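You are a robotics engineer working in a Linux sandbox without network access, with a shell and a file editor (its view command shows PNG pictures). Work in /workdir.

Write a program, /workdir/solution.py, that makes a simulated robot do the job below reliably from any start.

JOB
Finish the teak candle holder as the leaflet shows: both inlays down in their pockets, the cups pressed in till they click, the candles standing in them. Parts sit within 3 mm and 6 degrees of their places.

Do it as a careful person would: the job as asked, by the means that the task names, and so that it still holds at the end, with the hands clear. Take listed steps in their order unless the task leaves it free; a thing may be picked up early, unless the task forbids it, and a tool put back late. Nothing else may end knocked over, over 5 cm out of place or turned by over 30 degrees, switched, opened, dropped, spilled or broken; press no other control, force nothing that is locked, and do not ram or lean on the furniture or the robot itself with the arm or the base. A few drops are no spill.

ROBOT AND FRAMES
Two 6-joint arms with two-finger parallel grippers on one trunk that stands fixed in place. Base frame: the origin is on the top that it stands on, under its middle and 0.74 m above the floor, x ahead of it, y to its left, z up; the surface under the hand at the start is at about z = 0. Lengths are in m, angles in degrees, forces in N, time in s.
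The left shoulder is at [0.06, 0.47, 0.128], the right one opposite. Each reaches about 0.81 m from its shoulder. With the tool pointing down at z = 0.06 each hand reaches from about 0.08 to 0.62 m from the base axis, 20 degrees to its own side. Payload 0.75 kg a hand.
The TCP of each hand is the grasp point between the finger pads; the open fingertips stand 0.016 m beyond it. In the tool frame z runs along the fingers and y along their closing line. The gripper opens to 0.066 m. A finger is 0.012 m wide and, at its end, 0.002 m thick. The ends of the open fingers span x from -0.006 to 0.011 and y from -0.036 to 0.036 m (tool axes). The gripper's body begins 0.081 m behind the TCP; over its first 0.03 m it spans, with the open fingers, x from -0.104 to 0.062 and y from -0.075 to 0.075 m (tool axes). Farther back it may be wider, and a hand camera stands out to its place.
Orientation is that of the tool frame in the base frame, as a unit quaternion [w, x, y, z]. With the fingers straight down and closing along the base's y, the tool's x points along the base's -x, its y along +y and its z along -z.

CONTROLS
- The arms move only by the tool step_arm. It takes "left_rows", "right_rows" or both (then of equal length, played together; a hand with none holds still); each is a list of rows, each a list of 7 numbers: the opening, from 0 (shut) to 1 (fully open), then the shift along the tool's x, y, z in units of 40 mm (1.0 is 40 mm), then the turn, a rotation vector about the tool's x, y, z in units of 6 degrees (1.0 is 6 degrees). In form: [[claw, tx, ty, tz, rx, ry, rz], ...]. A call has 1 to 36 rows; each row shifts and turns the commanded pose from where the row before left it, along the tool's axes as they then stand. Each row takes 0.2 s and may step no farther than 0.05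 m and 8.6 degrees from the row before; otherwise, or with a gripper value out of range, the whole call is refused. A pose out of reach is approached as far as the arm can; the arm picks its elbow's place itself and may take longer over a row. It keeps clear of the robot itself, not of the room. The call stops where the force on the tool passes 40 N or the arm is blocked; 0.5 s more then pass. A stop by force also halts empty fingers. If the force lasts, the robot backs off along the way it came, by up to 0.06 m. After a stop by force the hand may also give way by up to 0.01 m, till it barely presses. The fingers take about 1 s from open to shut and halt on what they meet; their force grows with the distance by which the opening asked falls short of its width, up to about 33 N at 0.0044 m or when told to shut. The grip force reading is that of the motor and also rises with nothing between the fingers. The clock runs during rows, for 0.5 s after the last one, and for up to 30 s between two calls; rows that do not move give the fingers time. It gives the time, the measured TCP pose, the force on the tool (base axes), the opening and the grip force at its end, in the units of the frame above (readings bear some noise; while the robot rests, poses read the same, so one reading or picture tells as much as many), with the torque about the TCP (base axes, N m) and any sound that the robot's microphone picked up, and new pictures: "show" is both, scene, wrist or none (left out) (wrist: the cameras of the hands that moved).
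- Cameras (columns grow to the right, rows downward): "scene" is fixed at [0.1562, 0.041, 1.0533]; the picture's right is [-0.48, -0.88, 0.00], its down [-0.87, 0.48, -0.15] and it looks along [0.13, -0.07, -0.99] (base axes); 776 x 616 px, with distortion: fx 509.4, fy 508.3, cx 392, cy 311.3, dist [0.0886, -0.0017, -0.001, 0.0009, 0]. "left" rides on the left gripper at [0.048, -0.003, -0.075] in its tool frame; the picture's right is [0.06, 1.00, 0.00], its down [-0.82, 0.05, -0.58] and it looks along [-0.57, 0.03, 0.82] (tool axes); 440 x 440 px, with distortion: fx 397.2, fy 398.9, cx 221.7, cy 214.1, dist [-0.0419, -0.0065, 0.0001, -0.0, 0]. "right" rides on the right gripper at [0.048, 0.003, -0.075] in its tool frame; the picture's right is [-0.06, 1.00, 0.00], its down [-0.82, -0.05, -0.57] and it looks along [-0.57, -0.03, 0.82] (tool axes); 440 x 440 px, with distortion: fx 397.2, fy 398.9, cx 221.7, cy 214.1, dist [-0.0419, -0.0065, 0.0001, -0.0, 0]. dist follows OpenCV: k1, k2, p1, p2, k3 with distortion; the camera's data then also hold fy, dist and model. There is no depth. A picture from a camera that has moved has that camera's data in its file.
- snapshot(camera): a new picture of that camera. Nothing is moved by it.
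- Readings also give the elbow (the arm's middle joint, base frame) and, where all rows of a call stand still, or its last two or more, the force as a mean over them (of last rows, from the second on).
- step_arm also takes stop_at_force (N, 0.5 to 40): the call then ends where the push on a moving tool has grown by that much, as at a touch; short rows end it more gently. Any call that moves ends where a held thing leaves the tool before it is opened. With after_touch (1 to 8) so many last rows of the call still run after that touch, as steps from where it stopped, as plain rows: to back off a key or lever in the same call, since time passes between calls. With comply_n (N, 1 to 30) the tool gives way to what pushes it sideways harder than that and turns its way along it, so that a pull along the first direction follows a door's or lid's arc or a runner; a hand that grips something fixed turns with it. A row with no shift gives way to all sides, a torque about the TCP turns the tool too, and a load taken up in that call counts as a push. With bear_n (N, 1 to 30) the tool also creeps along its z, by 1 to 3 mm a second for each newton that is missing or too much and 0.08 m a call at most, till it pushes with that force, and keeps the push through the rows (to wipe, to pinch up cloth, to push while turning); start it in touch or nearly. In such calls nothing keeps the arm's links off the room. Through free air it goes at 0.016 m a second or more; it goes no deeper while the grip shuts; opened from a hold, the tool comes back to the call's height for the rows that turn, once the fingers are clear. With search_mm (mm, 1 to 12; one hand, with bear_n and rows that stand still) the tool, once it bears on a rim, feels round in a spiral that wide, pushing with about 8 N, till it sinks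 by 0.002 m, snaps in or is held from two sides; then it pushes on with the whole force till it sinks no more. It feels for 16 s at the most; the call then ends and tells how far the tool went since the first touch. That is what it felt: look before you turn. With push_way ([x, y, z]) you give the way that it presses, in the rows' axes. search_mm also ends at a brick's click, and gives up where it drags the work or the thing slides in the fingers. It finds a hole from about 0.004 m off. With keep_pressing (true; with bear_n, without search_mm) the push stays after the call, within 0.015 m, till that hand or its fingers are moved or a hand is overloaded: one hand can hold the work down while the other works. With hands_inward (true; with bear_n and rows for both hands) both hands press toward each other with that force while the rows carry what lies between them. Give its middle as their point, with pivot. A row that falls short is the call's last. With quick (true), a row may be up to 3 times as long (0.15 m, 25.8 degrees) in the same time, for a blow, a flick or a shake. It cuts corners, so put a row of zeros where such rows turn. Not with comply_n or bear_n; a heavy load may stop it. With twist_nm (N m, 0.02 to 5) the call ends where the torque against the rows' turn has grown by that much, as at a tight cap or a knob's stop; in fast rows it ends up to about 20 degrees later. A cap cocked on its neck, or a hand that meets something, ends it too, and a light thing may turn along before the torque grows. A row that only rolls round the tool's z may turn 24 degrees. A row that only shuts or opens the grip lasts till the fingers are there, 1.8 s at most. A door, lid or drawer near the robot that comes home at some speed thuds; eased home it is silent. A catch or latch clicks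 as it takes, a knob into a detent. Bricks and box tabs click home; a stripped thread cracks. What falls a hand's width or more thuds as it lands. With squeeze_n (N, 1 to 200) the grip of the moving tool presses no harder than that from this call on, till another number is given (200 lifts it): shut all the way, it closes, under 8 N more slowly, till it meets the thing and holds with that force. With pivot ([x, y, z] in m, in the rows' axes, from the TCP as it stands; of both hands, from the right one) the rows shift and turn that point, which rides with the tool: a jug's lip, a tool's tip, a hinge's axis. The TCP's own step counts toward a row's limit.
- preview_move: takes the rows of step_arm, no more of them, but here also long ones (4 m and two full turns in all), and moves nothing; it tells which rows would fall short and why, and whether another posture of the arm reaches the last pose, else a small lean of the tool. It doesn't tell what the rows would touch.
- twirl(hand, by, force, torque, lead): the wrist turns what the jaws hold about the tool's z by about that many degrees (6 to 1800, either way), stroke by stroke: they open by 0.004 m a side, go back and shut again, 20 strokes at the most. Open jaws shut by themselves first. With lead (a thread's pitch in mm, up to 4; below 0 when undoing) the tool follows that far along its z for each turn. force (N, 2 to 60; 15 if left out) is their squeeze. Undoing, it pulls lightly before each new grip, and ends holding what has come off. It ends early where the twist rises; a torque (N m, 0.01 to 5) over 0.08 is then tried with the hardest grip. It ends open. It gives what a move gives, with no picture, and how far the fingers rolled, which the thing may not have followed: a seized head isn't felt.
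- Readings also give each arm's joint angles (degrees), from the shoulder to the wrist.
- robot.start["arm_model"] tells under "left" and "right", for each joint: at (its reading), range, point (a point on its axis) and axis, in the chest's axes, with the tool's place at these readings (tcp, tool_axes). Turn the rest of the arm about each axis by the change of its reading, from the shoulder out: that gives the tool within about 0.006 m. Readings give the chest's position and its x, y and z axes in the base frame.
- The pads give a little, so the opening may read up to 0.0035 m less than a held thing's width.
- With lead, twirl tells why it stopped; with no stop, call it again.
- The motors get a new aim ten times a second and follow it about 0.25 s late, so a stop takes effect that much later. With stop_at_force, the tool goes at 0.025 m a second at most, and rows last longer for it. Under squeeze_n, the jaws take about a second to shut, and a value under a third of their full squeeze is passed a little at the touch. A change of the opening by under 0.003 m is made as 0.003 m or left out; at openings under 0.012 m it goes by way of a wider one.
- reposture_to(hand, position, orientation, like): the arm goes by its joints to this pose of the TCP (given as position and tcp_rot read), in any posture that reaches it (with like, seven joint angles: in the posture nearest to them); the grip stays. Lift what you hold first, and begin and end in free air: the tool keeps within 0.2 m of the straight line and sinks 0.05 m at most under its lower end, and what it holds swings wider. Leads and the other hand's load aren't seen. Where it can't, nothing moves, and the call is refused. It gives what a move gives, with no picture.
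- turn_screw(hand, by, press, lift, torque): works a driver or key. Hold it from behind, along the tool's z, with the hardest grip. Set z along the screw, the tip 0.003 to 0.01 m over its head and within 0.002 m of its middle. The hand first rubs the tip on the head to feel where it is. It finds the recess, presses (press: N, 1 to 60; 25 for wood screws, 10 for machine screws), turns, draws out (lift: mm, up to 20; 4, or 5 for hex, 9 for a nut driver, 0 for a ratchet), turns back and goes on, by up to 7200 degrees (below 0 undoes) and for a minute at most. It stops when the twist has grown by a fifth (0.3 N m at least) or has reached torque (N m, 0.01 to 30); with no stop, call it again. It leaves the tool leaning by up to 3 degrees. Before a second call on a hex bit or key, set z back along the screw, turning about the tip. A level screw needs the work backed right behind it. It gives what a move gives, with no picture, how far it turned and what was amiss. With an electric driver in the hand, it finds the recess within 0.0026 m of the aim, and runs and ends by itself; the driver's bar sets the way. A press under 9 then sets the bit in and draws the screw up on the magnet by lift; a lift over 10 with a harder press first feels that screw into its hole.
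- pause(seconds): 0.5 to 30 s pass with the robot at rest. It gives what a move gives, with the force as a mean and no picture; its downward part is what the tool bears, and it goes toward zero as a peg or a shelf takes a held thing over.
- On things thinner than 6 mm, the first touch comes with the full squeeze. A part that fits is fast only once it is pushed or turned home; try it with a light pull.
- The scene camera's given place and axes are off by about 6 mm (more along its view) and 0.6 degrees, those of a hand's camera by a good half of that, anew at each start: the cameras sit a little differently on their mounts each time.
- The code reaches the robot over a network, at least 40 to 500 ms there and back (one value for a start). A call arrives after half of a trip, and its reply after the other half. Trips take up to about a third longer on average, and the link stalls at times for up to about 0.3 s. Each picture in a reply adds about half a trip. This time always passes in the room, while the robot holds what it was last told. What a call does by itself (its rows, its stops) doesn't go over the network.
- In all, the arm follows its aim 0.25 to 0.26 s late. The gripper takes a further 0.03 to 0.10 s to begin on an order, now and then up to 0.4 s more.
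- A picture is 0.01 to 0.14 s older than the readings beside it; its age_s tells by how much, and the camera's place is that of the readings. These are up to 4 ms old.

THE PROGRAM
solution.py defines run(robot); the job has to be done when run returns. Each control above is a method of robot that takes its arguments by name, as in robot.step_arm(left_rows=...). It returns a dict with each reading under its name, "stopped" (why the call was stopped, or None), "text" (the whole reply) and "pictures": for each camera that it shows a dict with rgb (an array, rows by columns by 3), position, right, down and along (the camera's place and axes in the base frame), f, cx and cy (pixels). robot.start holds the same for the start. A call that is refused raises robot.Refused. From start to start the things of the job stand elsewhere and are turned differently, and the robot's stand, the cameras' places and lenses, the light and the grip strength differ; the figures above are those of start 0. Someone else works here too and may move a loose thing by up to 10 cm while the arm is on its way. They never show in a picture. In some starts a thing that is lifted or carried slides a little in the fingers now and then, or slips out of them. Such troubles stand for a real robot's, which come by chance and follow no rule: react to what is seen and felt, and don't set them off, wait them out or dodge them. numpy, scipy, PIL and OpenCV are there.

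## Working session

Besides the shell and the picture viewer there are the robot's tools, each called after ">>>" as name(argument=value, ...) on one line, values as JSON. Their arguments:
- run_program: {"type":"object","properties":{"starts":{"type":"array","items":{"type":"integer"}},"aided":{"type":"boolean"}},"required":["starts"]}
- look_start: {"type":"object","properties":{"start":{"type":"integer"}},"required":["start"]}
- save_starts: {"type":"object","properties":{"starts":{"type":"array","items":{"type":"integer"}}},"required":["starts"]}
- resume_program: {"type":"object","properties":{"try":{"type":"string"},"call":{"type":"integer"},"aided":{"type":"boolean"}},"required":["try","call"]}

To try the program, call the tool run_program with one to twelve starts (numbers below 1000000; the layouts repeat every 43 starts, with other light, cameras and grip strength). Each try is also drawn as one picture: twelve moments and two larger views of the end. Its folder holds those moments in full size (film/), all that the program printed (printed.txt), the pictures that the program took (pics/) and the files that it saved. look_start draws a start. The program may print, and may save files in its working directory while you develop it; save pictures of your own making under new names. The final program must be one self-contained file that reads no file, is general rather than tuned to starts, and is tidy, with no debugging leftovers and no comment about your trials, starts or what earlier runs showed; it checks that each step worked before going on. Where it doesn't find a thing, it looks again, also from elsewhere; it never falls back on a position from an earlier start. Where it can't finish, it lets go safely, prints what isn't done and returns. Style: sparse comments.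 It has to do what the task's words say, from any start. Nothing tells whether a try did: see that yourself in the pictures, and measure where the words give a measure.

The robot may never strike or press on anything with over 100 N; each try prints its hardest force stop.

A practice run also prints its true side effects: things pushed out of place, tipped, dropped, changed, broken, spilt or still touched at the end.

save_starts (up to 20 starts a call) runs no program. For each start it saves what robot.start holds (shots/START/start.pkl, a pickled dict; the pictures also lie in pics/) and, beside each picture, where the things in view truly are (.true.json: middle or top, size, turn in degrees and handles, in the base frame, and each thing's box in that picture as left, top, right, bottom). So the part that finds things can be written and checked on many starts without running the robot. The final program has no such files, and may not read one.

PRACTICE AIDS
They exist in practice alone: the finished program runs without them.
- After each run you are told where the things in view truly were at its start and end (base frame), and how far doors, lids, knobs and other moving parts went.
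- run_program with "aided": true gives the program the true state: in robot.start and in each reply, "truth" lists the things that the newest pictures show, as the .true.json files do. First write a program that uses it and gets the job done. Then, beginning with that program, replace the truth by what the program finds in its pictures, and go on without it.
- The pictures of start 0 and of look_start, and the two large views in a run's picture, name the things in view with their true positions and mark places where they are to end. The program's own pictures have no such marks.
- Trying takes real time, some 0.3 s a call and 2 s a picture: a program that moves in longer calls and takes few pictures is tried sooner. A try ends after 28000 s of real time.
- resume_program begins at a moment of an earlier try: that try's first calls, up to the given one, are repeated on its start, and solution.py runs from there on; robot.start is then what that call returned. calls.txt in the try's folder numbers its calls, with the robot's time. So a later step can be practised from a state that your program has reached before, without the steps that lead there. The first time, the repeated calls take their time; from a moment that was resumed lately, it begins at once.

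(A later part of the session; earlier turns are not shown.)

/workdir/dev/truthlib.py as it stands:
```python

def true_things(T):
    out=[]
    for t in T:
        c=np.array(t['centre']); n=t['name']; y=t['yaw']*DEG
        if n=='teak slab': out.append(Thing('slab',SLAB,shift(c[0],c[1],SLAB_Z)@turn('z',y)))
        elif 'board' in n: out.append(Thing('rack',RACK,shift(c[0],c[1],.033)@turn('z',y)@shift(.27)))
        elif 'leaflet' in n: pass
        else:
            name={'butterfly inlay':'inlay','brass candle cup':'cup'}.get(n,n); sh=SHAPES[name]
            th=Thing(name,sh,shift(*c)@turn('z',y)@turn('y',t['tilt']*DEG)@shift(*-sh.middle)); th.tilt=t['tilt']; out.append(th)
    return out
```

```bash
cd /workdir && cat src/e_plan.py src/f_task.py
```

```text
# ---------------------------------------------------------------- choosing grasps

HOVER = 50 * MM
NO_WAY = 1e3
Move = namedtuple('Move', 'cost arm thing grasp goal final')


def spins(name):
    return turn('z', np.arange(0, 360, 180 if name == 'inlay' else 15) * DEG)


def grasps(name):
    """Tool frames in the part's frame, by kind of grasp and by copy under its symmetry; and each kind's cost."""
    if name in CANDLES:
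        length = SHAPES[name].height
        tilt, height = grid(np.arange(-75, 61, 7.5) * DEG, np.arange(length - 44 * MM, 48 * MM, -18 * MM))
        cost = np.minimum((tilt / (20 * DEG)) ** 2, 1.5) + (length - 44 * MM - height) / 0.05
        tips = shift(z=height) @ facing(0, tilt)
    else:
        tilt = np.arange(-55, 56, 5) * DEG
        lowest = POCKET_DEPTH + 3 * MM if name == 'inlay' else 24 * MM
        cost = (tilt / (35 * DEG)) ** 2
        tips = shift(z=lowest + 4.5 * MM * np.abs(np.sin(tilt))) @ facing(0, tilt)
    return spins(name) @ (tips @ inv(TIP))[:, None], cost


def posture_cost(arm, tools, things):
    """How awkward these tool poses are for the arm."""
    q = arm.joints_for(tools.reshape(-1, 4, 4))
    cost = np.full(len(q), NO_WAY)
    good = ((q > JOINT_LOW + 4 * DEG) & (q < JOINT_HIGH - 4 * DEG)).all(1)
    if good.any():
        q = q[good]
        balls = hand_balls(FULL_OPENING)
        near_tips = balls[:, 2] > 0
        tips, rest = clearance(arm, q, things, balls[near_tips]), clearance(arm, q, things, balls[~near_tips], True)
        cost[good] = (np.where((tips > 1 * MM) & (rest > 6 * MM), 0, NO_WAY) + np.maximum(0, 1 - rest / 0.018) * 2
                      + np.maximum(0, 1 - (q[:, 2] - JOINT_LOW[2]) / (25 * DEG))
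                      + np.maximum(0, 1 - q[:, 4] / (35 * DEG)) + 0.1 * np.abs(q[:, 3]) + 0.08 * np.abs(q[:, 5]))
    return cost.reshape(tools.shape[:-2])


def pick_cost(arm, tools, things, lift):
    cost = 12 * np.maximum(0, np.abs(tools[..., 2, 1]) - 0.1) ** 2 + 0.6 * (1 + tools[..., 2, 2])
    cost = cost + posture_cost(arm, tools, things)
    for other in (tools @ shift(z=-HOVER), shift(z=lift) @ tools):
        able = cost < NO_WAY
        cost[able] += 0.3 * posture_cost(arm, other[able], things)
    return np.where(cost > 0.29 * NO_WAY, NO_WAY, cost)


def sight_cost(arm, in_hand):
    """How badly the camera sees the foot of a part that is held so."""
    foot, axis = in_hand[..., :3, 3], in_hand[..., :3, 2]
    slant = np.arccos((unit(arm.mount[:3, 3] - foot) * axis).sum(-1))
    row = arm.template.project(foot)[..., 1]
    return (np.maximum(0, 1 - slant / (11 * DEG)) * 6 + np.maximum(0, slant / (55 * DEG) - 1) * 5
            + np.maximum(0, 45 - row) / 8)


def lift_of(name):
    return 45 * MM if name in CANDLES else 35 * MM


def free_spots(scene, thing):
    """Upright poses in which the part can be set down for a new grasp."""
    if thing.name in CANDLES:
        cups = [t for t in scene.fitted if t.name == 'cup']
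        empty = [c for c in cups if all(norm((t.centre - c.centre)[:2]) > 0.02 for t in scene.things(*cups)
                                        if t.name in CANDLES)]
        return np.array([c.pose @ shift(z=CUP_FLOOR) for c in empty]).reshape(-1, 4, 4)
    x, y = grid(np.arange(0.235, 0.48, 0.04), np.arange(-0.24, 0.29, 0.04))
    points = np.c_[x, y, np.full(len(x), 0.025)]
    free = np.min([t.distance(points) for t in scene.things(thing)], axis=0) > 0.058
    yaws = np.arange(0, 180, 20) * DEG if thing.name == 'inlay' else np.zeros(1)
    return (shift(x[free], y[free], BOARD_Z)[:, None] @ turn('z', yaws)).reshape(-1, 4, 4)


def plan_move(scene, things, goals):
    """The best next move of one of the things: to one of the goals, or else to a spot for a new grasp."""
    name = things[0].name
    frames, kind_cost = grasps(name)
    lift, moves = lift_of(name), []

    def handling(poses, thing):
        return [pick_cost(arm, poses[:, None, None] @ frames, scene.things(thing), lift) for arm in scene.arms]

    def offer(total, a, thing, pick, poses, final):
        m, k = np.unravel_index(total.argmin(), total.shape)
        moves.append(Move(total[m, k], scene.arms[a], thing, frames[k, pick[k].argmin()], poses[m],
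                          m if final else None))

    seeing = [sight_cost(arm, inv(frames[:, 0])) for arm in scene.arms]
    for thing in things:
        picks = [cost[0] for cost in handling(thing.pose[None], thing)]
        places = handling(goals, thing)
        finish = [place.min(-1) + kind_cost + sight for place, sight in zip(places, seeing)]
        for a in range(2):
            offer(picks[a].min(-1) + finish[a], a, thing, picks[a], goals, True)
        detour = 4.0 if name in CANDLES else 1.3
        spots = free_spots(scene, thing)
        if min(move.cost for move in moves) > detour + 0.9 and len(spots):
            downs = handling(spots, thing)
            onward = np.min([(down.min(-1) + end.min(0)).min(1) for down, end in zip(downs, finish)], axis=0)
            onward += detour + 2 * norm(spots[:, :3, 3] - thing.pose[:3, 3], axis=1)
            for a in range(2):
                care = kind_cost + seeing[a] if name in CANDLES else 0.2 * kind_cost
                total = picks[a].min(-1) + 0.5 * downs[a].min(-1) + care + onward[:, None]
                offer(total, a, thing, picks[a], spots, False)
    best = min(moves, key=lambda move: move.cost)
    if best.cost >= NO_WAY / 2:
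        raise Trouble(f'the {name} is out of reach')
    return best


def plan_release(scene, arm, goals):
    """Of the goals and their look-alikes, the one that suits the way the part is held."""
    poses = (goals[:, None] @ spins(arm.held.name)).reshape(-1, 4, 4)
    cost = pick_cost(arm, shift(z=4 * MM) @ poses @ inv(arm.in_hand), scene.things(), lift_of(arm.held.name))
    if not (cost < NO_WAY).any():
        raise Trouble(f'the {arm.held.name} cannot be placed as it is held')
    return poses[cost.argmin()]


# ---------------------------------------------------------------- the job

GRIP_WIDTHS = {'inlay': (43, 50), 'cup': (22, 31), 'candle': (16, 24)}
DEPTHS = {'inlay': POCKET_DEPTH, 'cup': SPIGOT, 'candle': CUP.height - CUP_FLOOR}


def family(name):
    return name.split()[-1]


def angle_between(a, b):
    return norm(to_step(inv(a) @ b)[3:])


def grips(arm, name):
    least, most = GRIP_WIDTHS[family(name)]
    return least * MM < arm.opening < most * MM


class Job:
    def __init__(self, robot):
        self.scene = Scene(robot)

    # ---- picking up

    def inspect(self, arm, thing, afresh=False):
        """Finds the part again where it was; afresh, in whichever way it rests."""
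        scene = self.scene
        view = scene.look(arm, None if afresh else ())
        if thing.name in CANDLES or not afresh:
            pose = scene.track(view, thing, 0.014)
        else:
            found, merit = identify(view, thing.name, thing.centre * [1, 1, 0], scene.things(thing))
            pose = nearest_copy(thing.shape, found.pose, thing.pose) if found and merit > 0.3 else None
        if pose is None or thing not in scene.loose:
            scene.lose(thing)
            raise Trouble(f'the {thing.name} is not where it was')
        thing.pose, thing.rank = pose, 1.0

    def examine(self, thing, arms, near=None):
        arm = self.scene.peer(thing.centre, arms, near, 0.19 + thing.shape.span, [thing])
        self.inspect(arm, thing, afresh=True)
        thing.pose = canonical(thing)

    def approach(self, name, goals):
        """Plans the next move and brings the hand over its part."""
        scene = self.scene
        for thing in [t for t in scene.loose if t.name == name]:
            if thing in scene.loose and thing.rank < 1 and lean(thing.pose) > 10 * DEG:
                self.examine(thing, scene.arms)
        move = plan_move(scene, [t for t in scene.loose if t.name == name], goals)
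        arm, thing = move.arm, move.thing
        self.examine(thing, [arm], arm.joints_for(thing.pose @ move.grasp))
        for _ in range(3):
            move = plan_move(scene, [thing], goals)
            arm, before = move.arm, thing.pose
            scene.go(arm, arm.joints_for(thing.pose @ move.grasp @ shift(z=-HOVER)), look=True)
            self.inspect(arm, thing)
            cost = pick_cost(arm, (thing.pose @ move.grasp)[None], scene.things(thing), lift_of(name))[0]
            if angle_between(before, thing.pose) < 12 * DEG and cost < NO_WAY:
                return move
            thing.pose = canonical(thing)
        raise Trouble(f'no steady view of the {name}')

    def pick(self, move):
        arm, thing, scene = move.arm, move.thing, self.scene
        arm.glide(thing.pose @ move.grasp @ shift(z=-20 * MM), look=True)
        for attempt in range(5):
            pose = scene.track(arm.view(), thing, 6 * MM)
            if pose is None:
                self.let_go(arm)
                raise Trouble(f'lost sight of the {thing.name}')
            thing.pose = pose
            miss = to_step(inv(pose @ move.grasp) @ arm.pose)
            if attempt == 4 or (np.abs(miss[:3]) < np.array([1.3, 1.5, 1.2]) * MM).all():
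                break
            arm.glide(pose @ move.grasp, pace=0.008, look=True)
        arm.grip(0)
        arm.grip(0)
        if not grips(arm, thing.name):
            self.let_go(arm)
            raise Trouble(f'the grasp of the {thing.name} failed')
        scene.loose.remove(thing)
        arm.held, arm.in_hand, thing.seat = thing, inv(arm.pose) @ thing.pose, None
        arm.in_hand[1, 3] -= carry(arm.in_hand, (move.grasp @ TIP)[:3, 3])[1]
        arm.glide(shift(z=lift_of(thing.name)) @ arm.pose, pace=0.01, look=True)
        self.check_hold(arm, arm.view())

    def check_hold(self, arm, view):
        """Refits the held part, which may have slid or swung between the fingers."""
        part, others = arm.load[0], self.scene.things()
        if not grips(arm, part.name):
            raise Trouble(f'the {part.name} has slipped from the fingers')
        pinch = arm.pose @ TIP
        spread = np.array([3 * MM, 1 * MM, 2 * MM, 2 * DEG, 4 * DEG, 2 * DEG])
        reach = 0.004 * view.focal[0] / norm(part.centre - view.eye)
        found = locate(view, part, others, [part.pose], reach, spread, False, pinch)
        if found.score < 0.55:
            swings, drops = grid(np.arange(-30, 31, 5) * DEG, np.array([-4, 0, 4, 8]) * MM)
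            guesses = shift(z=-drops) @ pinch @ turn('y', swings) @ inv(pinch) @ part.pose
            wider = locate(view, part, others, guesses, 2 * reach, spread, False, pinch, tries=6, loose=True)
            found = max(found, wider, key=explained)
        if found.score < 0.35:
            raise Trouble(f'the {part.name} does not show in the hand')
        arm.in_hand = inv(arm.pose) @ nearest_copy(part.shape, found.pose, part.pose)
        return found

    def let_go(self, arm):
        arm.grip(FULL_OPENING)
        arm.grip(FULL_OPENING)
        arm.held = None
        arm.glide(arm.pose @ shift(z=-HOVER), look=True)

    # ---- putting down

    def carry_to(self, arm, goals, height):
        goal = plan_release(self.scene, arm, goals)
        self.scene.go(arm, arm.joints_for(shift(z=height) @ goal @ inv(arm.in_hand)), look=True)
        self.check_hold(arm, arm.view())
        return goal

    def set_down(self, arm, goals):
        thing = arm.held
        goal = self.carry_to(arm, goals, 25 * MM)
        arm.glide(shift(z=5 * MM) @ goal @ inv(arm.in_hand), pace=0.008)
        arm.glide(shift(z=-2.5 * MM) @ goal @ inv(arm.in_hand), pace=0.003, free=False)
        thing.pose = goal
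        self.scene.loose.append(thing)
        self.let_go(arm)

    def measure(self, arm, seat):
        """The held part's pose and its seat's, both as one picture shows them."""
        view = arm.view()
        self.check_hold(arm, view)
        sighting = self.scene.sight_slab(view, arm.load, 0.25)
        if sighting is None:
            raise Trouble('the slab does not show')
        part = arm.pose @ arm.in_hand
        return part, nearest_copy(arm.held.shape, sighting[0].pose @ seat, part)

    def peck(self, arm, aim, depth):
        """Lifts and comes down on the aim, always the same way so that the joints' friction repeats."""
        aside = np.cross(UP, unit((aim[:3, 3] - arm.shoulder) * [1, 1, 0])) * MM
        offsets = [5 * MM * UP, 9 * MM * UP + 2.5 * aside, 9 * MM * UP + 2.5 * aside, 8 * MM * UP + aside]
        offsets += [z * UP for z in np.arange(6 * MM, -depth - 1e-6, -2 * MM)]
        path = arm.joints_for(np.array([shift(*offset) @ aim for offset in offsets + offsets[-1:]]))
        arm.follow(path, look=True, free=depth < 0)

    def insert(self, arm, seat):
        """Brings the held part's foot into the mouth of its seat, and down as far as it goes easily."""
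        depth = DEPTHS[family(arm.held.name)]
        self.carry_to(arm, (self.scene.slab.pose @ seat)[None], depth + 24 * MM)
        self.scene.look(arm, names=())
        part, home = self.measure(arm, seat)
        arm.glide(shift(z=depth + 8 * MM) @ home @ inv(arm.in_hand), pace=0.008, look=True)
        part, home = self.measure(arm, seat)
        self.peck(arm, shift(z=depth) @ home @ inv(arm.in_hand), -2 * MM)
        part, home = self.measure(arm, seat)
        aim = shift(z=depth) @ home @ inv(arm.in_hand)
        for attempt in range(10):
            self.peck(arm, aim, 6 * MM)
            part, home = self.measure(arm, seat)
            miss = to_step(inv(home) @ part)
            if miss[2] < depth - 3 * MM:
                break
            mouth = home @ shift(z=depth)
            aim = mouth @ to_frame(-0.8 * miss * [1, 1, 0, 1, 1, 1]) @ inv(mouth) @ aim
        else:
            raise Trouble(f'the {arm.held.name} does not go in')
        for attempt in range(4):
            arm.glide(shift(z=-miss[2] - 4 * MM) @ arm.pose, pace=0.003, look=True, free=False)
            part, home = self.measure(arm, seat)
            before, miss = miss, to_step(inv(home) @ part)
            if miss[2] < 1 * MM or before[2] - miss[2] < 0.5 * MM:
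                break
        return miss

    def press(self, arm, seat):
        for force in (10, 18, 25, 31):
            extra = arm.jacobian(arm.q)[:3].T @ (-force * UP) / STIFFNESS
            arm.follow([arm.q], look=True, free=False, extra=[extra * s for s in (0.5, 0.8, 1, 1)])
            clicked = 'click' in arm.reply['text']
            self.measure(arm, seat)
            if clicked:
                break
        arm.follow([arm.q], free=False)

    def fit_in(self, arm, seat):
        thing = arm.held
        self.insert(arm, seat)
        if thing.name == 'cup':
            self.press(arm, seat)
        thing.seat, thing.pose = seat, self.scene.slab.pose @ seat
        self.scene.fitted.append(thing)
        self.scene.outstanding[thing.name] -= 1
        self.let_go(arm)

    def recover(self):
        """Leaves both hands empty and open."""
        scene = self.scene
        for arm in scene.arms:
            thing = arm.held
            if thing is not None and grips(arm, thing.name):
                arm.glide(shift(z=lift_of(thing.name)) @ arm.pose, pace=0.008)
                self.set_down(arm, free_spots(scene, thing))
            elif thing is not None:
                thing.pose = arm.load[0].pose
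                scene.lose(thing)
                self.let_go(arm)

    def deliver(self, name, seats):
        """Puts one part of this name into one of the seats."""
        scene = self.scene
        for _ in range(6):
            try:
                self.recover()
                scene.find(name)
                move = self.approach(name, scene.slab.pose @ np.array(seats))
                self.pick(move)
                if move.final is None:
                    self.set_down(move.arm, move.goal[None])
                else:
                    self.fit_in(move.arm, seats[move.final])
                    return seats.pop(move.final)
            except Trouble as trouble:
                print(trouble)
        raise Trouble(f'the {name} is not in place')

    def run(self):
        scene = self.scene
        scene.survey()
        pockets = [shift(x, 0, -POCKET_DEPTH) for x in POCKETS]
        holes = [shift(x, 0, -SPIGOT) for x in HOLES]
        for _ in range(2):
            self.deliver('inlay', pockets)
        for _ in range(3):
            self.deliver('cup', holes)
        sockets = {name: shift(x, 0, CUP_FLOOR - SPIGOT) for name, x in zip(CANDLES, HOLES)}
        shoulder = carry(inv(scene.slab.pose), scene.arms[1].shoulder)
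        for name in sorted(sockets, key=lambda n: -norm(sockets[n][:3, 3] - shoulder)):
            self.deliver(name, [sockets[name]])
        for arm in scene.arms:
            scene.park(arm)


def run(robot):
    Job(robot).run()
```

```bash
cd /workdir && cat dev/build.py dev/spy.py dev/shim.py dev/e5.py
```

```text
import sys,glob
args=sys.argv[1:]
files=sorted(glob.glob('/workdir/src/*.py'))
s=''.join(open(f).read() for f in files)
for a in args: s+=open(a if '/' in a else f'/workdir/dev/{a}.py').read()
open('/workdir/solution.py','w').write(s); compile(s,'solution.py','exec'); print(len(s.splitlines()),'lines')


# ======== dev spy
np.set_printoptions(precision=1, suppress=True, linewidth=200)
NOTE = []
_LOG = open('spy.txt', 'a')
_U = np.array([1e3, 1e3, 1e3, 57.3, 57.3, 57.3])
def say(*a):
    r = globals().get('REC')
    print('%3d' % (len(r.log) - 1 if r else 0), *a, file=_LOG, flush=True)
def _wrap(owner, name, after=None, before=None):
    f = owner[name] if isinstance(owner, dict) else getattr(owner, name)
    def g(*a, **k):
        if before: before(*a, **k)
        try: r = f(*a, **k)
        except Trouble as e:
            if not getattr(e, 'told', 0): say('TROUBLE', name, e); e.told = 1
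            raise
        if after: after(r, *a, **k)
        return r
    owner.__setitem__(name, g) if isinstance(owner, dict) else setattr(owner, name, g)
def _keep(tag, arm, things):
    NOTE.append((len(REC.log) - 1, tag, arm.side, arm.pose, arm.mount, arm.opening, [(t.name, t.pose.copy()) for t in things]))
def _tilt(g): return -np.degrees(np.arctan2(inv(g)[0, 2], -inv(g)[2, 2]))
_wrap(globals(), 'plan_move', lambda m, *a: say('plan', m.thing.name, m.thing.centre * 1e3, 'lean %.0f' % (lean(m.thing.pose) / DEG), m.arm.side, 'tilt %.0f' % _tilt(m.grasp), 'final', m.final, 'cost %.1f' % m.cost))
_wrap(Scene, 'survey', lambda r, s: say('survey', s.slab.pose[:2, 3] * 1e3, '%.1f' % (heading(s.slab.pose) / DEG), [(t.name[:3], (t.centre[:2] * 1e3).round().tolist(), round(lean(t.pose) / DEG)) for t in s.loose]))
_wrap(Scene, 'look', lambda r, s, arm, *a, **k: _keep('look', arm, s.things()))
def _keepv(tag, view, things):
    side = [k for k in REC.log[-1][2]['pictures'] if k != 'scene']
    NOTE.append((len(REC.log) - 1, tag, side[0] if side else 'left', view.pose, np.eye(4), 0, things))
_wrap(Scene, 'track', lambda r, s, view, t, *a: (_keepv('track %s' % (r is not None), view, [(t.name, t.pose if r is None else r)]), r is None and say('track failed')))
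_wrap(Job, 'inspect', lambda r, j, arm, t, *a, **k: (_keep('inspect', arm, [t]), say('inspect', t.name, t.centre * 1e3, 'lean %.0f' % (lean(t.pose) / DEG))))
_wrap(Scene, 'lose', lambda r, s, t: say('lose', t.name, t.centre * 1e3))
_wrap(Job, 'pick', lambda r, j, m: say('picked', 'open %.1f' % (m.arm.opening * 1e3), 'F', m.arm.reading('finger_force'), 'off', to_step(inv(m.grasp @ TIP) @ inv(m.arm.in_hand) @ TIP) * _U))
def _hold(r, j, arm, view): _hold.last = r; _keep('hold %.2f' % r.score, arm, arm.load)
_wrap(Job, 'check_hold', _hold)
def _slab(r, *a, **k): _slab.last = r
_wrap(Scene, 'sight_slab', _slab)
def _meas(r, j, arm, seat, *a, **k):
    f = _slab.last[0]; NOTE[-1][-1].append(('slab', f.pose)); NOTE[-1][-1].extend((t.name, f.pose @ t.seat) for t in j.scene.fitted)
    say('  miss', to_step(inv(r[1]) @ r[0]) * _U, 'hold %.2f slab %.2f/%d' % (_hold.last.score, f.score, f.count), 'Fz', arm.reading('ft_force')[2], 'tip', to_step(inv(TIP) @ arm.in_hand)[[0, 2, 4]] * _U[[0, 2, 4]] % [1e9, 1e9, 360] if 0 else (inv(TIP) @ arm.in_hand)[:3, 3] * 1e3, '%.1f' % _tilt(inv(arm.in_hand)))
_wrap(Job, 'measure', _meas)
def _sent(r, arm, *a, **k):
    extra = [l for l in arm.reply['text'].splitlines() if not l.startswith(('t:', 'left_', 'right_', 'chest', 'left joints', 'right joints'))]
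    if extra: say('TEXT', extra)
_wrap(Arm, 'send', _sent)
for _n in ('approach', 'set_down', 'insert', 'press', 'deliver', 'recover'): _wrap(Job, _n)
_wrap(Scene, 'find')
_wrap(Job, 'fit_in', lambda r, j, arm, seat: say('FITTED', j.scene.fitted[-1].name, 't', arm.reply['t']))


# ======== dev shim
import pickle as _pk, traceback as _tb, time as _time
class _Rec:
    def __init__(s, robot):
        s._r = robot; s.start = robot.start; s.Refused = robot.Refused; s.log = []; s._keep('start', {}, robot.start)
    def _keep(s, name, kw, r):
        c = dict(r); c.pop('text', None) if name == 'start' else None
        c['pictures'] = {k: {**p, 'rgb': cv2.imencode('.png', np.ascontiguousarray(p['rgb']))[1]} for k, p in r.get('pictures', {}).items()}
        s.log.append((name, kw, c))
    def __getattr__(s, name):
        def f(**kw):
            r = getattr(s._r, name)(**kw); s._keep(name, kw, r); return r
        return f
_run = run
def run(robot):
    rec = _Rec(robot); t0 = _time.time(); c0 = _time.process_time()
    globals()['REC'] = rec
    try:
        _run(rec)
    except Exception:
        print('CRASH', _tb.format_exc()[-160:]); open('spy.txt', 'a').write(_tb.format_exc())
    finally:
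        _pk.dump(rec.log, open('log.pkl', 'wb'))
        if 'NOTE' in globals(): _pk.dump(NOTE, open('note.pkl', 'wb'))
        print('wall %.0f cpu %.0f pics %d' % (_time.time() - t0, _time.process_time() - c0, sum(len(e[2]['pictures']) for e in rec.log)))

def run(robot):
    import pickle
    left, right = Arm(robot, 'left'), Arm(robot, 'right')
    rng = np.random.default_rng(1)
    right.travel([right.q, right.joints_for(shift(0.25, -0.45, 0.27) @ facing(0, 0))])
    arm = left; out = []
    which = int(abs(robot.start['left_position'][0]) * 1e4) % 1000
    poses = {0: [shift(.33, .03, .15) @ facing(-60 * DEG, 0), shift(.33, -.1, .15) @ facing(-90 * DEG, 30 * DEG)],
             1: [shift(.33, .1, .19) @ facing(120 * DEG, -50 * DEG), shift(.3, .2, .15) @ facing(30 * DEG, 10 * DEG)]}
    def A(aim):
        aside = np.cross(UP, unit((aim[:3, 3] - arm.shoulder) * [1, 1, 0])) * MM
        offsets = [7 * MM * UP, 11 * MM * UP + 2.5 * aside, 11 * MM * UP + 2.5 * aside, 10 * MM * UP + aside]
        offsets += [z * UP for z in np.arange(8 * MM, -1e-6, -2 * MM)]
        arm.follow(arm.joints_for(np.array([shift(*offset) @ aim for offset in offsets + offsets[-1:]])), free=False)
    def peck(aim, back, shares, height=10 * MM):
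        q, high = arm.joints_for(np.array([aim, shift(z=height) @ aim]))
        way = np.where(np.abs(q - high) > 0.03 * DEG, np.sign(q - high), 1)
        far = q - way * np.maximum(np.abs(q - high), back)
        arm.follow(np.array([high, far, far] + [far + (q - far) * s for s in shares]), free=False)
    back = np.array([.5, .5, .5, 1.2, 1, 1.2]) * DEG
    def B(aim): peck(aim, back, [.3, .55, .75, .9, 1, 1])
    def C(aim): peck(aim, back, [.35, .7, 1, 1], 12 * MM)
    def D(aim):
        q, high = arm.joints_for(np.array([aim, shift(z=12 * MM) @ aim]))
        way = np.where(np.abs(q - high) > 0.03 * DEG, np.sign(q - high), 1)
        far = q - way * np.maximum(np.abs(q - high), 1.5 * back)
        arm.follow(np.array([high, far, far] + [far + (q - far) * s for s in (.25, .5, .65, .65)]), free=False)
        c, now = arm.solve(arm.command), arm.q
        arm.send(arm.tool(np.array([c + (q - now) * s for s in (.5, 1, 1)]))[0])
    for P in poses[0 if robot.start['left_position'][1] < 0.105 and robot.start['left_position'][1] > 0.095 else 1]:
        q = arm.joints_for(P); assert in_range(q), q / DEG
        arm.travel([arm.q, arm.joints_for(shift(z=.06) @ P), q])
        arm.glide(shift(z=.01) @ P); arm.glide(P)
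        for f in (A, B, C, D):
            for k in range(11):
                aim = P @ to_frame(rng.normal(0, 1, 6) * np.array([MM] * 3 + [.4 * DEG] * 3))
                f(aim)
                out.append((f.__name__, P, aim, arm.pose, arm.joints_for(aim), arm.q, arm.solve(arm.command)))
    pickle.dump(out, open('out.pkl', 'wb'))
```

```bash
cd /workdir && grep -h "picked" runs/011_*/spy.txt | cut -c1-90 | head -40; cat dev/t_plan.py; cat dev/common.py | head -60
```

```text
 17 picked open 47.0 F 32.6 off [-1.5 -0.   2.1  0.7  0.1 -0.5]
 35 picked open 46.8 F 33.1 off [-0.5 -0.1  1.3  0.2 -0.6  0.2]
 59 picked open 46.8 F 32.6 off [ 0.4  0.1  0.6  0.5  0.1 -0.1]
 84 picked open 25.7 F 32.9 off [ 0.1 -0.1  2.7  0.2 -0.   0.5]
109 picked open 25.7 F 33.1 off [-0.1  0.1  1.9 -0.3 -0.2  0.1]
133 picked open 25.7 F 32.7 off [ 0.1 -0.  -1.1  0.1  0.1 -0.1]
153 picked open 20.0 F 32.5 off [-0.7  0.   0.3 -0.2 -0.2 -0.3]
172 picked open 20.0 F 33.3 off [-0.2  0.  -1.3  0.5 -0.3  0.8]
188 picked open 20.0 F 32.4 off [-0.9  0.   1.8 -0.5  0.2 -0.5]
205 picked open 20.2 F 33.0 off [ 0.5 -0.1  1.5  0.6  0.3  0.4]
 22 picked open 46.8 F 33.0 off [-1.   0.1  1.8  0.1  0.2  0.1]
 38 picked open 46.8 F 33.2 off [ 0.6 -0.   1.7  0.2  0.2  0.3]
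 53 picked open 26.8 F 33.9 off [-0.1  0.   1.6 -0.2  0.2  0.3]
 74 picked open 26.4 F 33.0 off [-0.9  0.   0.9 -0.   0.2  0.2]
 95 picked open 26.4 F 32.9 off [ 2.8 -0.   2.8  0.3  0.6 -0.2]
114 picked open 25.6 F 33.4 off [ 0.9  0.1 -0.4 -0.5  0.   0.5]
132 picked open 26.0 F 32.8 off [0.4 0.  1.  0.3 0.2 0.2]
152 picked open 26.4 F 32.9 off [1.7 0.  2.3 0.2 0.5 0.2]
175 picked open 20.0 F 32.9 off [ 1.3  0.2 -0.6 -0.5 -0.3  0.1]
190 picked open 20.0 F 33.1 off [-0.6 -0.   0.3  0.4  1.2  0.4]
207 picked open 20.0 F 32.9 off [-0.6 -1.   0.6  0.7 -0.1  0.8]
233 picked open 20.0 F 32.8 off [-2.1  0.  -5.   1.4 -1.6 -0.1]
 22 picked open 46.8 F 33.1 off [-0.2 -0.   3.  -0.2  0.2  0.2]
 38 picked open 46.8 F 32.9 off [-1.  -0.   1.   0.6  0.3  0.2]
 54 picked open 25.7 F 33.3 off [ 0.6  0.   0.8 -0.1  0.4  0.4]
 77 picked open 26.5 F 33.0 off [-0.8  0.   0.5  0.2 -0.1 -0.3]
 98 picked open 26.5 F 32.7 off [-0.3 -0.   1.   0.2  0.2  0.1]
121 picked open 20.2 F 33.3 off [-0.2  0.1 -0.7 -0.4  0.1  0.2]
 18 picked open 46.7 F 32.2 off [-0.2 -0.   1.1  0.3 -1.2  0.3]
 34 picked open 46.7 F 31.6 off [-1.1 -0.1 -0.1  0.2 -0.   0.1]
 51 picked open 46.7 F 32.2 off [-3.3 -0.  -4.4 -0.7 -1.1 -0.6]
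 67 picked open 26.2 F 32.5 off [ 0.9  0.   0.7  0.1 -0.1  0.7]
 91 picked open 26.5 F 31.8 off [-1.5 -0.1 -0.   0.  -0.6 -0.5]
107 picked open 25.7 F 31.6 off [ 1.3  0.   0.4  0.3  0.4 -0.3]
126 picked open 25.7 F 32.1 off [-0.2 -0.   1.   0.2  0.4  0.2]
142 picked open 25.7 F 32.4 off [ 2.8 -0.1  2.5 -0.2  0.6  0.3]
161 picked open 25.7 F 31.7 off [-0.4 -0.  -0.2 -0.3  0.   0.3]
180 picked open 25.7 F 31.9 off [-0.1 -0.  -2.7  0.   0.2 -0. ]
205 picked open 26.7 F 32.0 off [ 1.6  0.  -1.   0.1  0.3  0.5]
231 picked open 20.0 F 32.2 off [-1.7  0.  -4.1 -0.2 -1.5  0.2]
import sys; sys.path.insert(0,'dev')
from common import *
exec(source()); exec(open('dev/truthlib.py').read())
import time
from multiprocessing import Pool
cv2.setNumThreads(1)
def job(i):
    sc=Scene(Fake(shot(i))); T=true_things(truth(i)); out='%2d '%i; t0=time.time()
    sl=[t for t in T if t.name=='slab']
    if not sl: return out+'no truth'
    p=sl[0].pose; sc.set_slab(p if p[1,0]<0 else p@turn('z',np.pi)); sc.rack=([t for t in T if t.name=='rack']+[None])[0]; sc.loose=[t for t in T if t.name in SHAPES]
    for t in sc.loose: t.pose=canonical(t)
    jobs=[('inlay',[shift(x,0,-POCKET_DEPTH) for x in POCKETS]),('cup',[shift(x,0,-SPIGOT) for x in HOLES])]
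    c=[(n,[shift(x,0,CUP_FLOOR-SPIGOT)]) for n,x in zip(CANDLES,HOLES)]; c.sort(key=lambda e:-norm((sc.slab.pose@e[1][0])[:3,3]-sc.arms[1].shoulder))
    for name,seats in jobs+c:
        out+='| '
        for _ in range(8):
            th=[t for t in sc.loose if t.name==name]
            if not seats: break
            if not th: out+='?'; break
            try: m=plan_move(sc,th,sc.slab.pose@np.array(seats))
            except Trouble as e: out+='XXX'; break
            tilt=np.degrees(np.arctan2((inv(m.grasp))[0,2],-inv(m.grasp)[2,2]))*-1
            out+='%s%+d%s%.1f '%(m.arm.side[0].upper(),round(tilt),':' if m.final is not None else '>',m.cost)
            m.thing.pose=m.goal
            if m.final is not None: sc.loose.remove(m.thing); sc.fitted.append(m.thing); seats.pop(m.final)
    return out+' %.0fs'%(time.time()-t0)
if __name__=='__main__':
    with Pool(2) as p: print('\n'.join(p.map(job,[int(a) for a in sys.argv[1:]] or range(43),1)))
import sys,glob,pickle,json,os
import numpy as np, cv2
np.set_printoptions(precision=2,suppress=True,linewidth=200)
def source(files=None): return ''.join(open(f).read() for f in (files or sorted(glob.glob('/workdir/src/*.py'))))
def load(run):
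    if not os.path.isdir(str(run)): run=sorted(glob.glob(f'/workdir/runs/{run}*'))[0]
    L=pickle.load(open(run+'/log.pkl','rb'))
    for n,k,r in L:
        for p in r['pictures'].values(): p['rgb']=cv2.imdecode(p['rgb'],cv2.IMREAD_COLOR)
    return L
class Fake:
    class Refused(Exception): pass
    def __init__(s,start): s.start=start
def shot(i): return pickle.load(open(f'/workdir/shots/{i}/start.pkl','rb'))
def truth(i):
    T={}
    for j in (i,i+43):
      if j==i or len(T)<11 and j<60:
        for c in ('scene','left','right'):
            for t in json.load(open(f'/workdir/shots/{j}/pics/000_{c}.true.json'))['things']:
                if not any(k[0]==t['name'] and np.abs(np.subtract(k[1],t['centre'])).max()<.004 for k in T): T[(t['name'],tuple(t['centre']))]=t
    return list(T.values())
```

```bash
cd /workdir && sed -n 1,75p runs/011_start5/spy.txt | cut -c1-150
```

```text
 11 survey [309.5 -69.7] -9.2 [('cup', [346.0, 119.0], 1), ('sho', [384.0, -294.0], 2), ('tal', [384.0, -230.0], 0), ('mid', [586.0, -192.0], 3), ('cu
 11 plan inlay [289.2 301.8  18.9] lean 1 left tilt 15 final 0 cost 0.8
 12 inspect inlay [287.1 301.5  20.9] lean 1
 12 plan inlay [287.1 301.5  20.9] lean 1 left tilt 15 final 0 cost 0.8
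 13 inspect inlay [287.6 302.   20.9] lean 1
 18 picked open 46.7 F 32.2 off [-0.2 -0.   1.1  0.3 -1.2  0.3]
 19   miss [ 0.3  4.1 32.  -0.3  2.4  0.7] hold 0.81 slab 0.91/205 Fz 1.6 tip [ 4.5  0.1 15. ] 15.1
 20   miss [-3.8 -2.2 12.6 -0.6  0.1 -0. ] hold 0.84 slab 0.88/224 Fz 2.2 tip [ 4.5  0.1 15. ] 15.1
 21   miss [ 0.2  0.5 11.6 -0.3  0.2  0.2] hold 0.80 slab 0.91/235 Fz 3.2 tip [ 4.4  0.1 15. ] 15.0
 22   miss [-2.2  0.9 12.5  0.5  0.5 -0.1] hold 0.85 slab 0.89/222 Fz 8.2 tip [ 4.5  0.1 14.9] 15.1
 23   miss [ 0.7 -0.4  0.9 -0.6 -1.4 -0.3] hold 0.85 slab 0.88/238 Fz 2.9 tip [ 4.8  0.1 14.9] 15.8
 24   miss [ 0.2  0.2  0.4 -0.2 -1.  -0.3] hold 0.87 slab 0.87/237 Fz 6.8 tip [ 4.8  0.1 14.9] 15.7
 27 FITTED inlay t 95.1
 27 plan inlay [214.  207.8  19.3] lean 1 left tilt 0 final None cost 2.1
 28 inspect inlay [214.8 208.4  21.3] lean 1
 28 plan inlay [214.8 208.4  21.3] lean 1 left tilt 0 final None cost 2.1
 29 inspect inlay [214.2 208.1  21.1] lean 0
 34 picked open 46.7 F 31.6 off [-1.1 -0.1 -0.1  0.2 -0.   0.1]
 40 plan inlay [235.  80.  21.] lean 0 right tilt 5 final 0 cost 0.3
 42 inspect inlay [237.3  81.4  23.7] lean 1
 42 plan inlay [237.3  81.4  23.7] lean 1 right tilt 5 final 0 cost 0.3
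 43 inspect inlay [236.3  80.5  24. ] lean 1
 51 picked open 46.7 F 32.2 off [-3.3 -0.  -4.4 -0.7 -1.1 -0.6]
 52   miss [ 0.2 -1.  36.4 -1.3  0.5  1. ] hold 0.86 slab 0.85/86 Fz 2.7 tip [ 5.4  0.2 18.8] 5.5
 53   miss [-1.9 -0.5 21.6 -0.1 -0.  -0.4] hold 0.88 slab 0.84/96 Fz 1.3 tip [ 5.3  0.2 18.9] 5.6
 54   miss [-1.2  0.1 14.5  0.2 -0.3 -0.1] hold 0.89 slab 0.84/97 Fz 3.1 tip [ 5.4  0.2 19. ] 5.7
 55   miss [ 0.2  0.2  6.9 -0.4  0.2 -0.2] hold 0.89 slab 0.70/85 Fz 3.0 tip [ 5.5  0.2 19. ] 6.1
 56   miss [ 0.1 -0.2  0.2 -0.5 -0.3 -0.5] hold 0.91 slab 0.68/96 Fz 9.2 tip [ 5.6  0.1 18.8] 6.2
 59 FITTED inlay t 171.3
 59 plan cup [438.9 262.8  24.6] lean 1 left tilt 10 final 0 cost 0.2
 61 inspect cup [439.2 266.2  27.5] lean 0
 61 plan cup [439.2 266.2  27.5] lean 0 left tilt 10 final 0 cost 0.3
 62 inspect cup [439.5 266.1  27.4] lean 0
 67 picked open 26.2 F 32.5 off [ 0.9  0.   0.7  0.1 -0.1  0.7]
 68   miss [ 1.3 -1.  42.   0.8 -1.  -0. ] hold 0.85 slab 0.80/85 Fz 2.7 tip [ 3.5 -0.  23.7] 10.2
 69   miss [ 1.5  0.8 22.8 -0.3  0.1 -0. ] hold 0.88 slab 0.78/100 Fz 1.5 tip [ 3.5 -0.  23.6] 10.2
 70   miss [ 0.7  1.2 18.7 -0.  -0.4 -0. ] hold 0.87 slab 0.81/103 Fz 2.6 tip [ 3.5 -0.1 23.7] 10.2
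 71   miss [-0.4 -1.1 16.9 -0.  -0.7 -0. ] hold 0.86 slab 0.76/86 Fz 3.9 tip [ 3.5 -0.  23.7] 10.2
 72   miss [-1.   0.5 15.5  0.2  0.5 -0. ] hold 0.88 slab 0.71/100 Fz 2.9 tip [ 3.5  0.  23.7] 10.2
 73   miss [-0.8 -0.2 12.   0.6  1.3 -0. ] hold 0.89 slab 0.70/92 Fz 2.6 tip [ 4.2 -0.1 23.6] 11.6
 74   miss [-0.6  0.2  1.9  0.6  1.2 -0. ] hold 0.88 slab 0.71/98 Fz 7.0 tip [ 4.2 -0.1 23.6] 11.6
 75   miss [-0.2  0.1  1.7  0.7  0.9 -0. ] hold 0.87 slab 0.73/98 Fz 6.2 tip [ 4.1 -0.  23.6] 11.3
 76   miss [-0.4 -0.   1.4  0.2  0.1  0. ] hold 0.88 slab 0.77/103 Fz 10.2 tip [ 3.5  0.1 23.6] 10.2
 77 TEXT ['heard: snap']
 77   miss [-0.   0.2  0.4 -0.2  0.   0. ] hold 0.88 slab 0.77/120 Fz 20.6 tip [ 2.7  0.2 23.6] 8.8
 78   miss [-0.1  0.2  0.4 -0.3  0.2 -0. ] hold 0.87 slab 0.78/133 Fz 24.9 tip [ 1.4  0.4 21.3] 7.9
 79   miss [-0.   0.1  0.4 -0.4  0.1 -0. ] hold 0.87 slab 0.78/136 Fz 28.5 tip [ 1.2  0.7 21.2] 7.5
 83 FITTED cup t 229.0
 83 plan cup [345.9 118.1  31.4] lean 1 right tilt 25 final 1 cost 0.9
 85 inspect cup [344.4 116.7  30.5] lean 1
 85 plan cup [344.4 116.7  30.5] lean 1 right tilt 25 final 1 cost 0.9
 86 inspect cup [344.4 115.9  31.2] lean 0
 91 picked open 26.5 F 31.8 off [-1.5 -0.1 -0.   0.  -0.6 -0.5]
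 92 TROUBLE measure the slab does not show
 99 plan cup [395.   80.   27.5] lean 0 right tilt 25 final 1 cost 0.9
100 inspect cup [399.6  83.2  30.5] lean 1
100 plan cup [399.6  83.2  30.5] lean 1 right tilt 25 final 1 cost 0.9
101 inspect cup [399.2  82.3  30.4] lean 0
107 picked open 25.7 F 31.6 off [ 1.3  0.   0.4  0.3  0.4 -0.3]
108   miss [-2.2 -0.3 41.8 -0.2 -0.2  0. ] hold 0.83 slab 0.88/40 Fz 1.2 tip [ 9.6  0.2 23.1] 24.6
109   miss [-0.8 -1.1 28.1 -0.1  0.2  0. ] hold 0.84 slab 0.83/43 Fz -0.8 tip [ 9.7  0.2 23. ] 24.8
110   miss [-0.3  2.8 19.7 -0.3  0.2 -0. ] hold 0.86 slab 0.79/40 Fz 1.9 tip [ 9.7  0.2 23. ] 24.8
111 TROUBLE measure the slab does not show
118 plan cup [395.   80.   27.5] lean 0 right tilt 25 final 1 cost 0.9
119 inspect cup [399.6  80.5  30. ] lean 1
119 plan cup [399.6  80.5  30. ] lean 1 right tilt 25 final 1 cost 0.9
120 inspect cup [399.1  79.4  30.2] lean 0
126 picked open 25.7 F 32.1 off [-0.2 -0.   1.   0.2  0.4  0.2]
127 TROUBLE measure the slab does not show
134 plan cup [235.  120.   27.5] lean 0 right tilt 15 final 1 cost 0.5
135 inspect cup [240.5 121.3  31.9] lean 1
135 plan cup [240.5 121.3  31.9] lean 1 right tilt 15 final 1 cost 0.5
136 inspect cup [240.7 120.7  32.1] lean 1
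142 picked open 25.7 F 32.4 off [ 2.8 -0.1  2.5 -0.2  0.6  0.3]
143   miss [ 0.5 -0.9 40.9 -0.4 -0.3  0. ] hold 0.85 slab 0.90/41 Fz 2.9 tip [ 3.7  0.  21.8] 14.6
```

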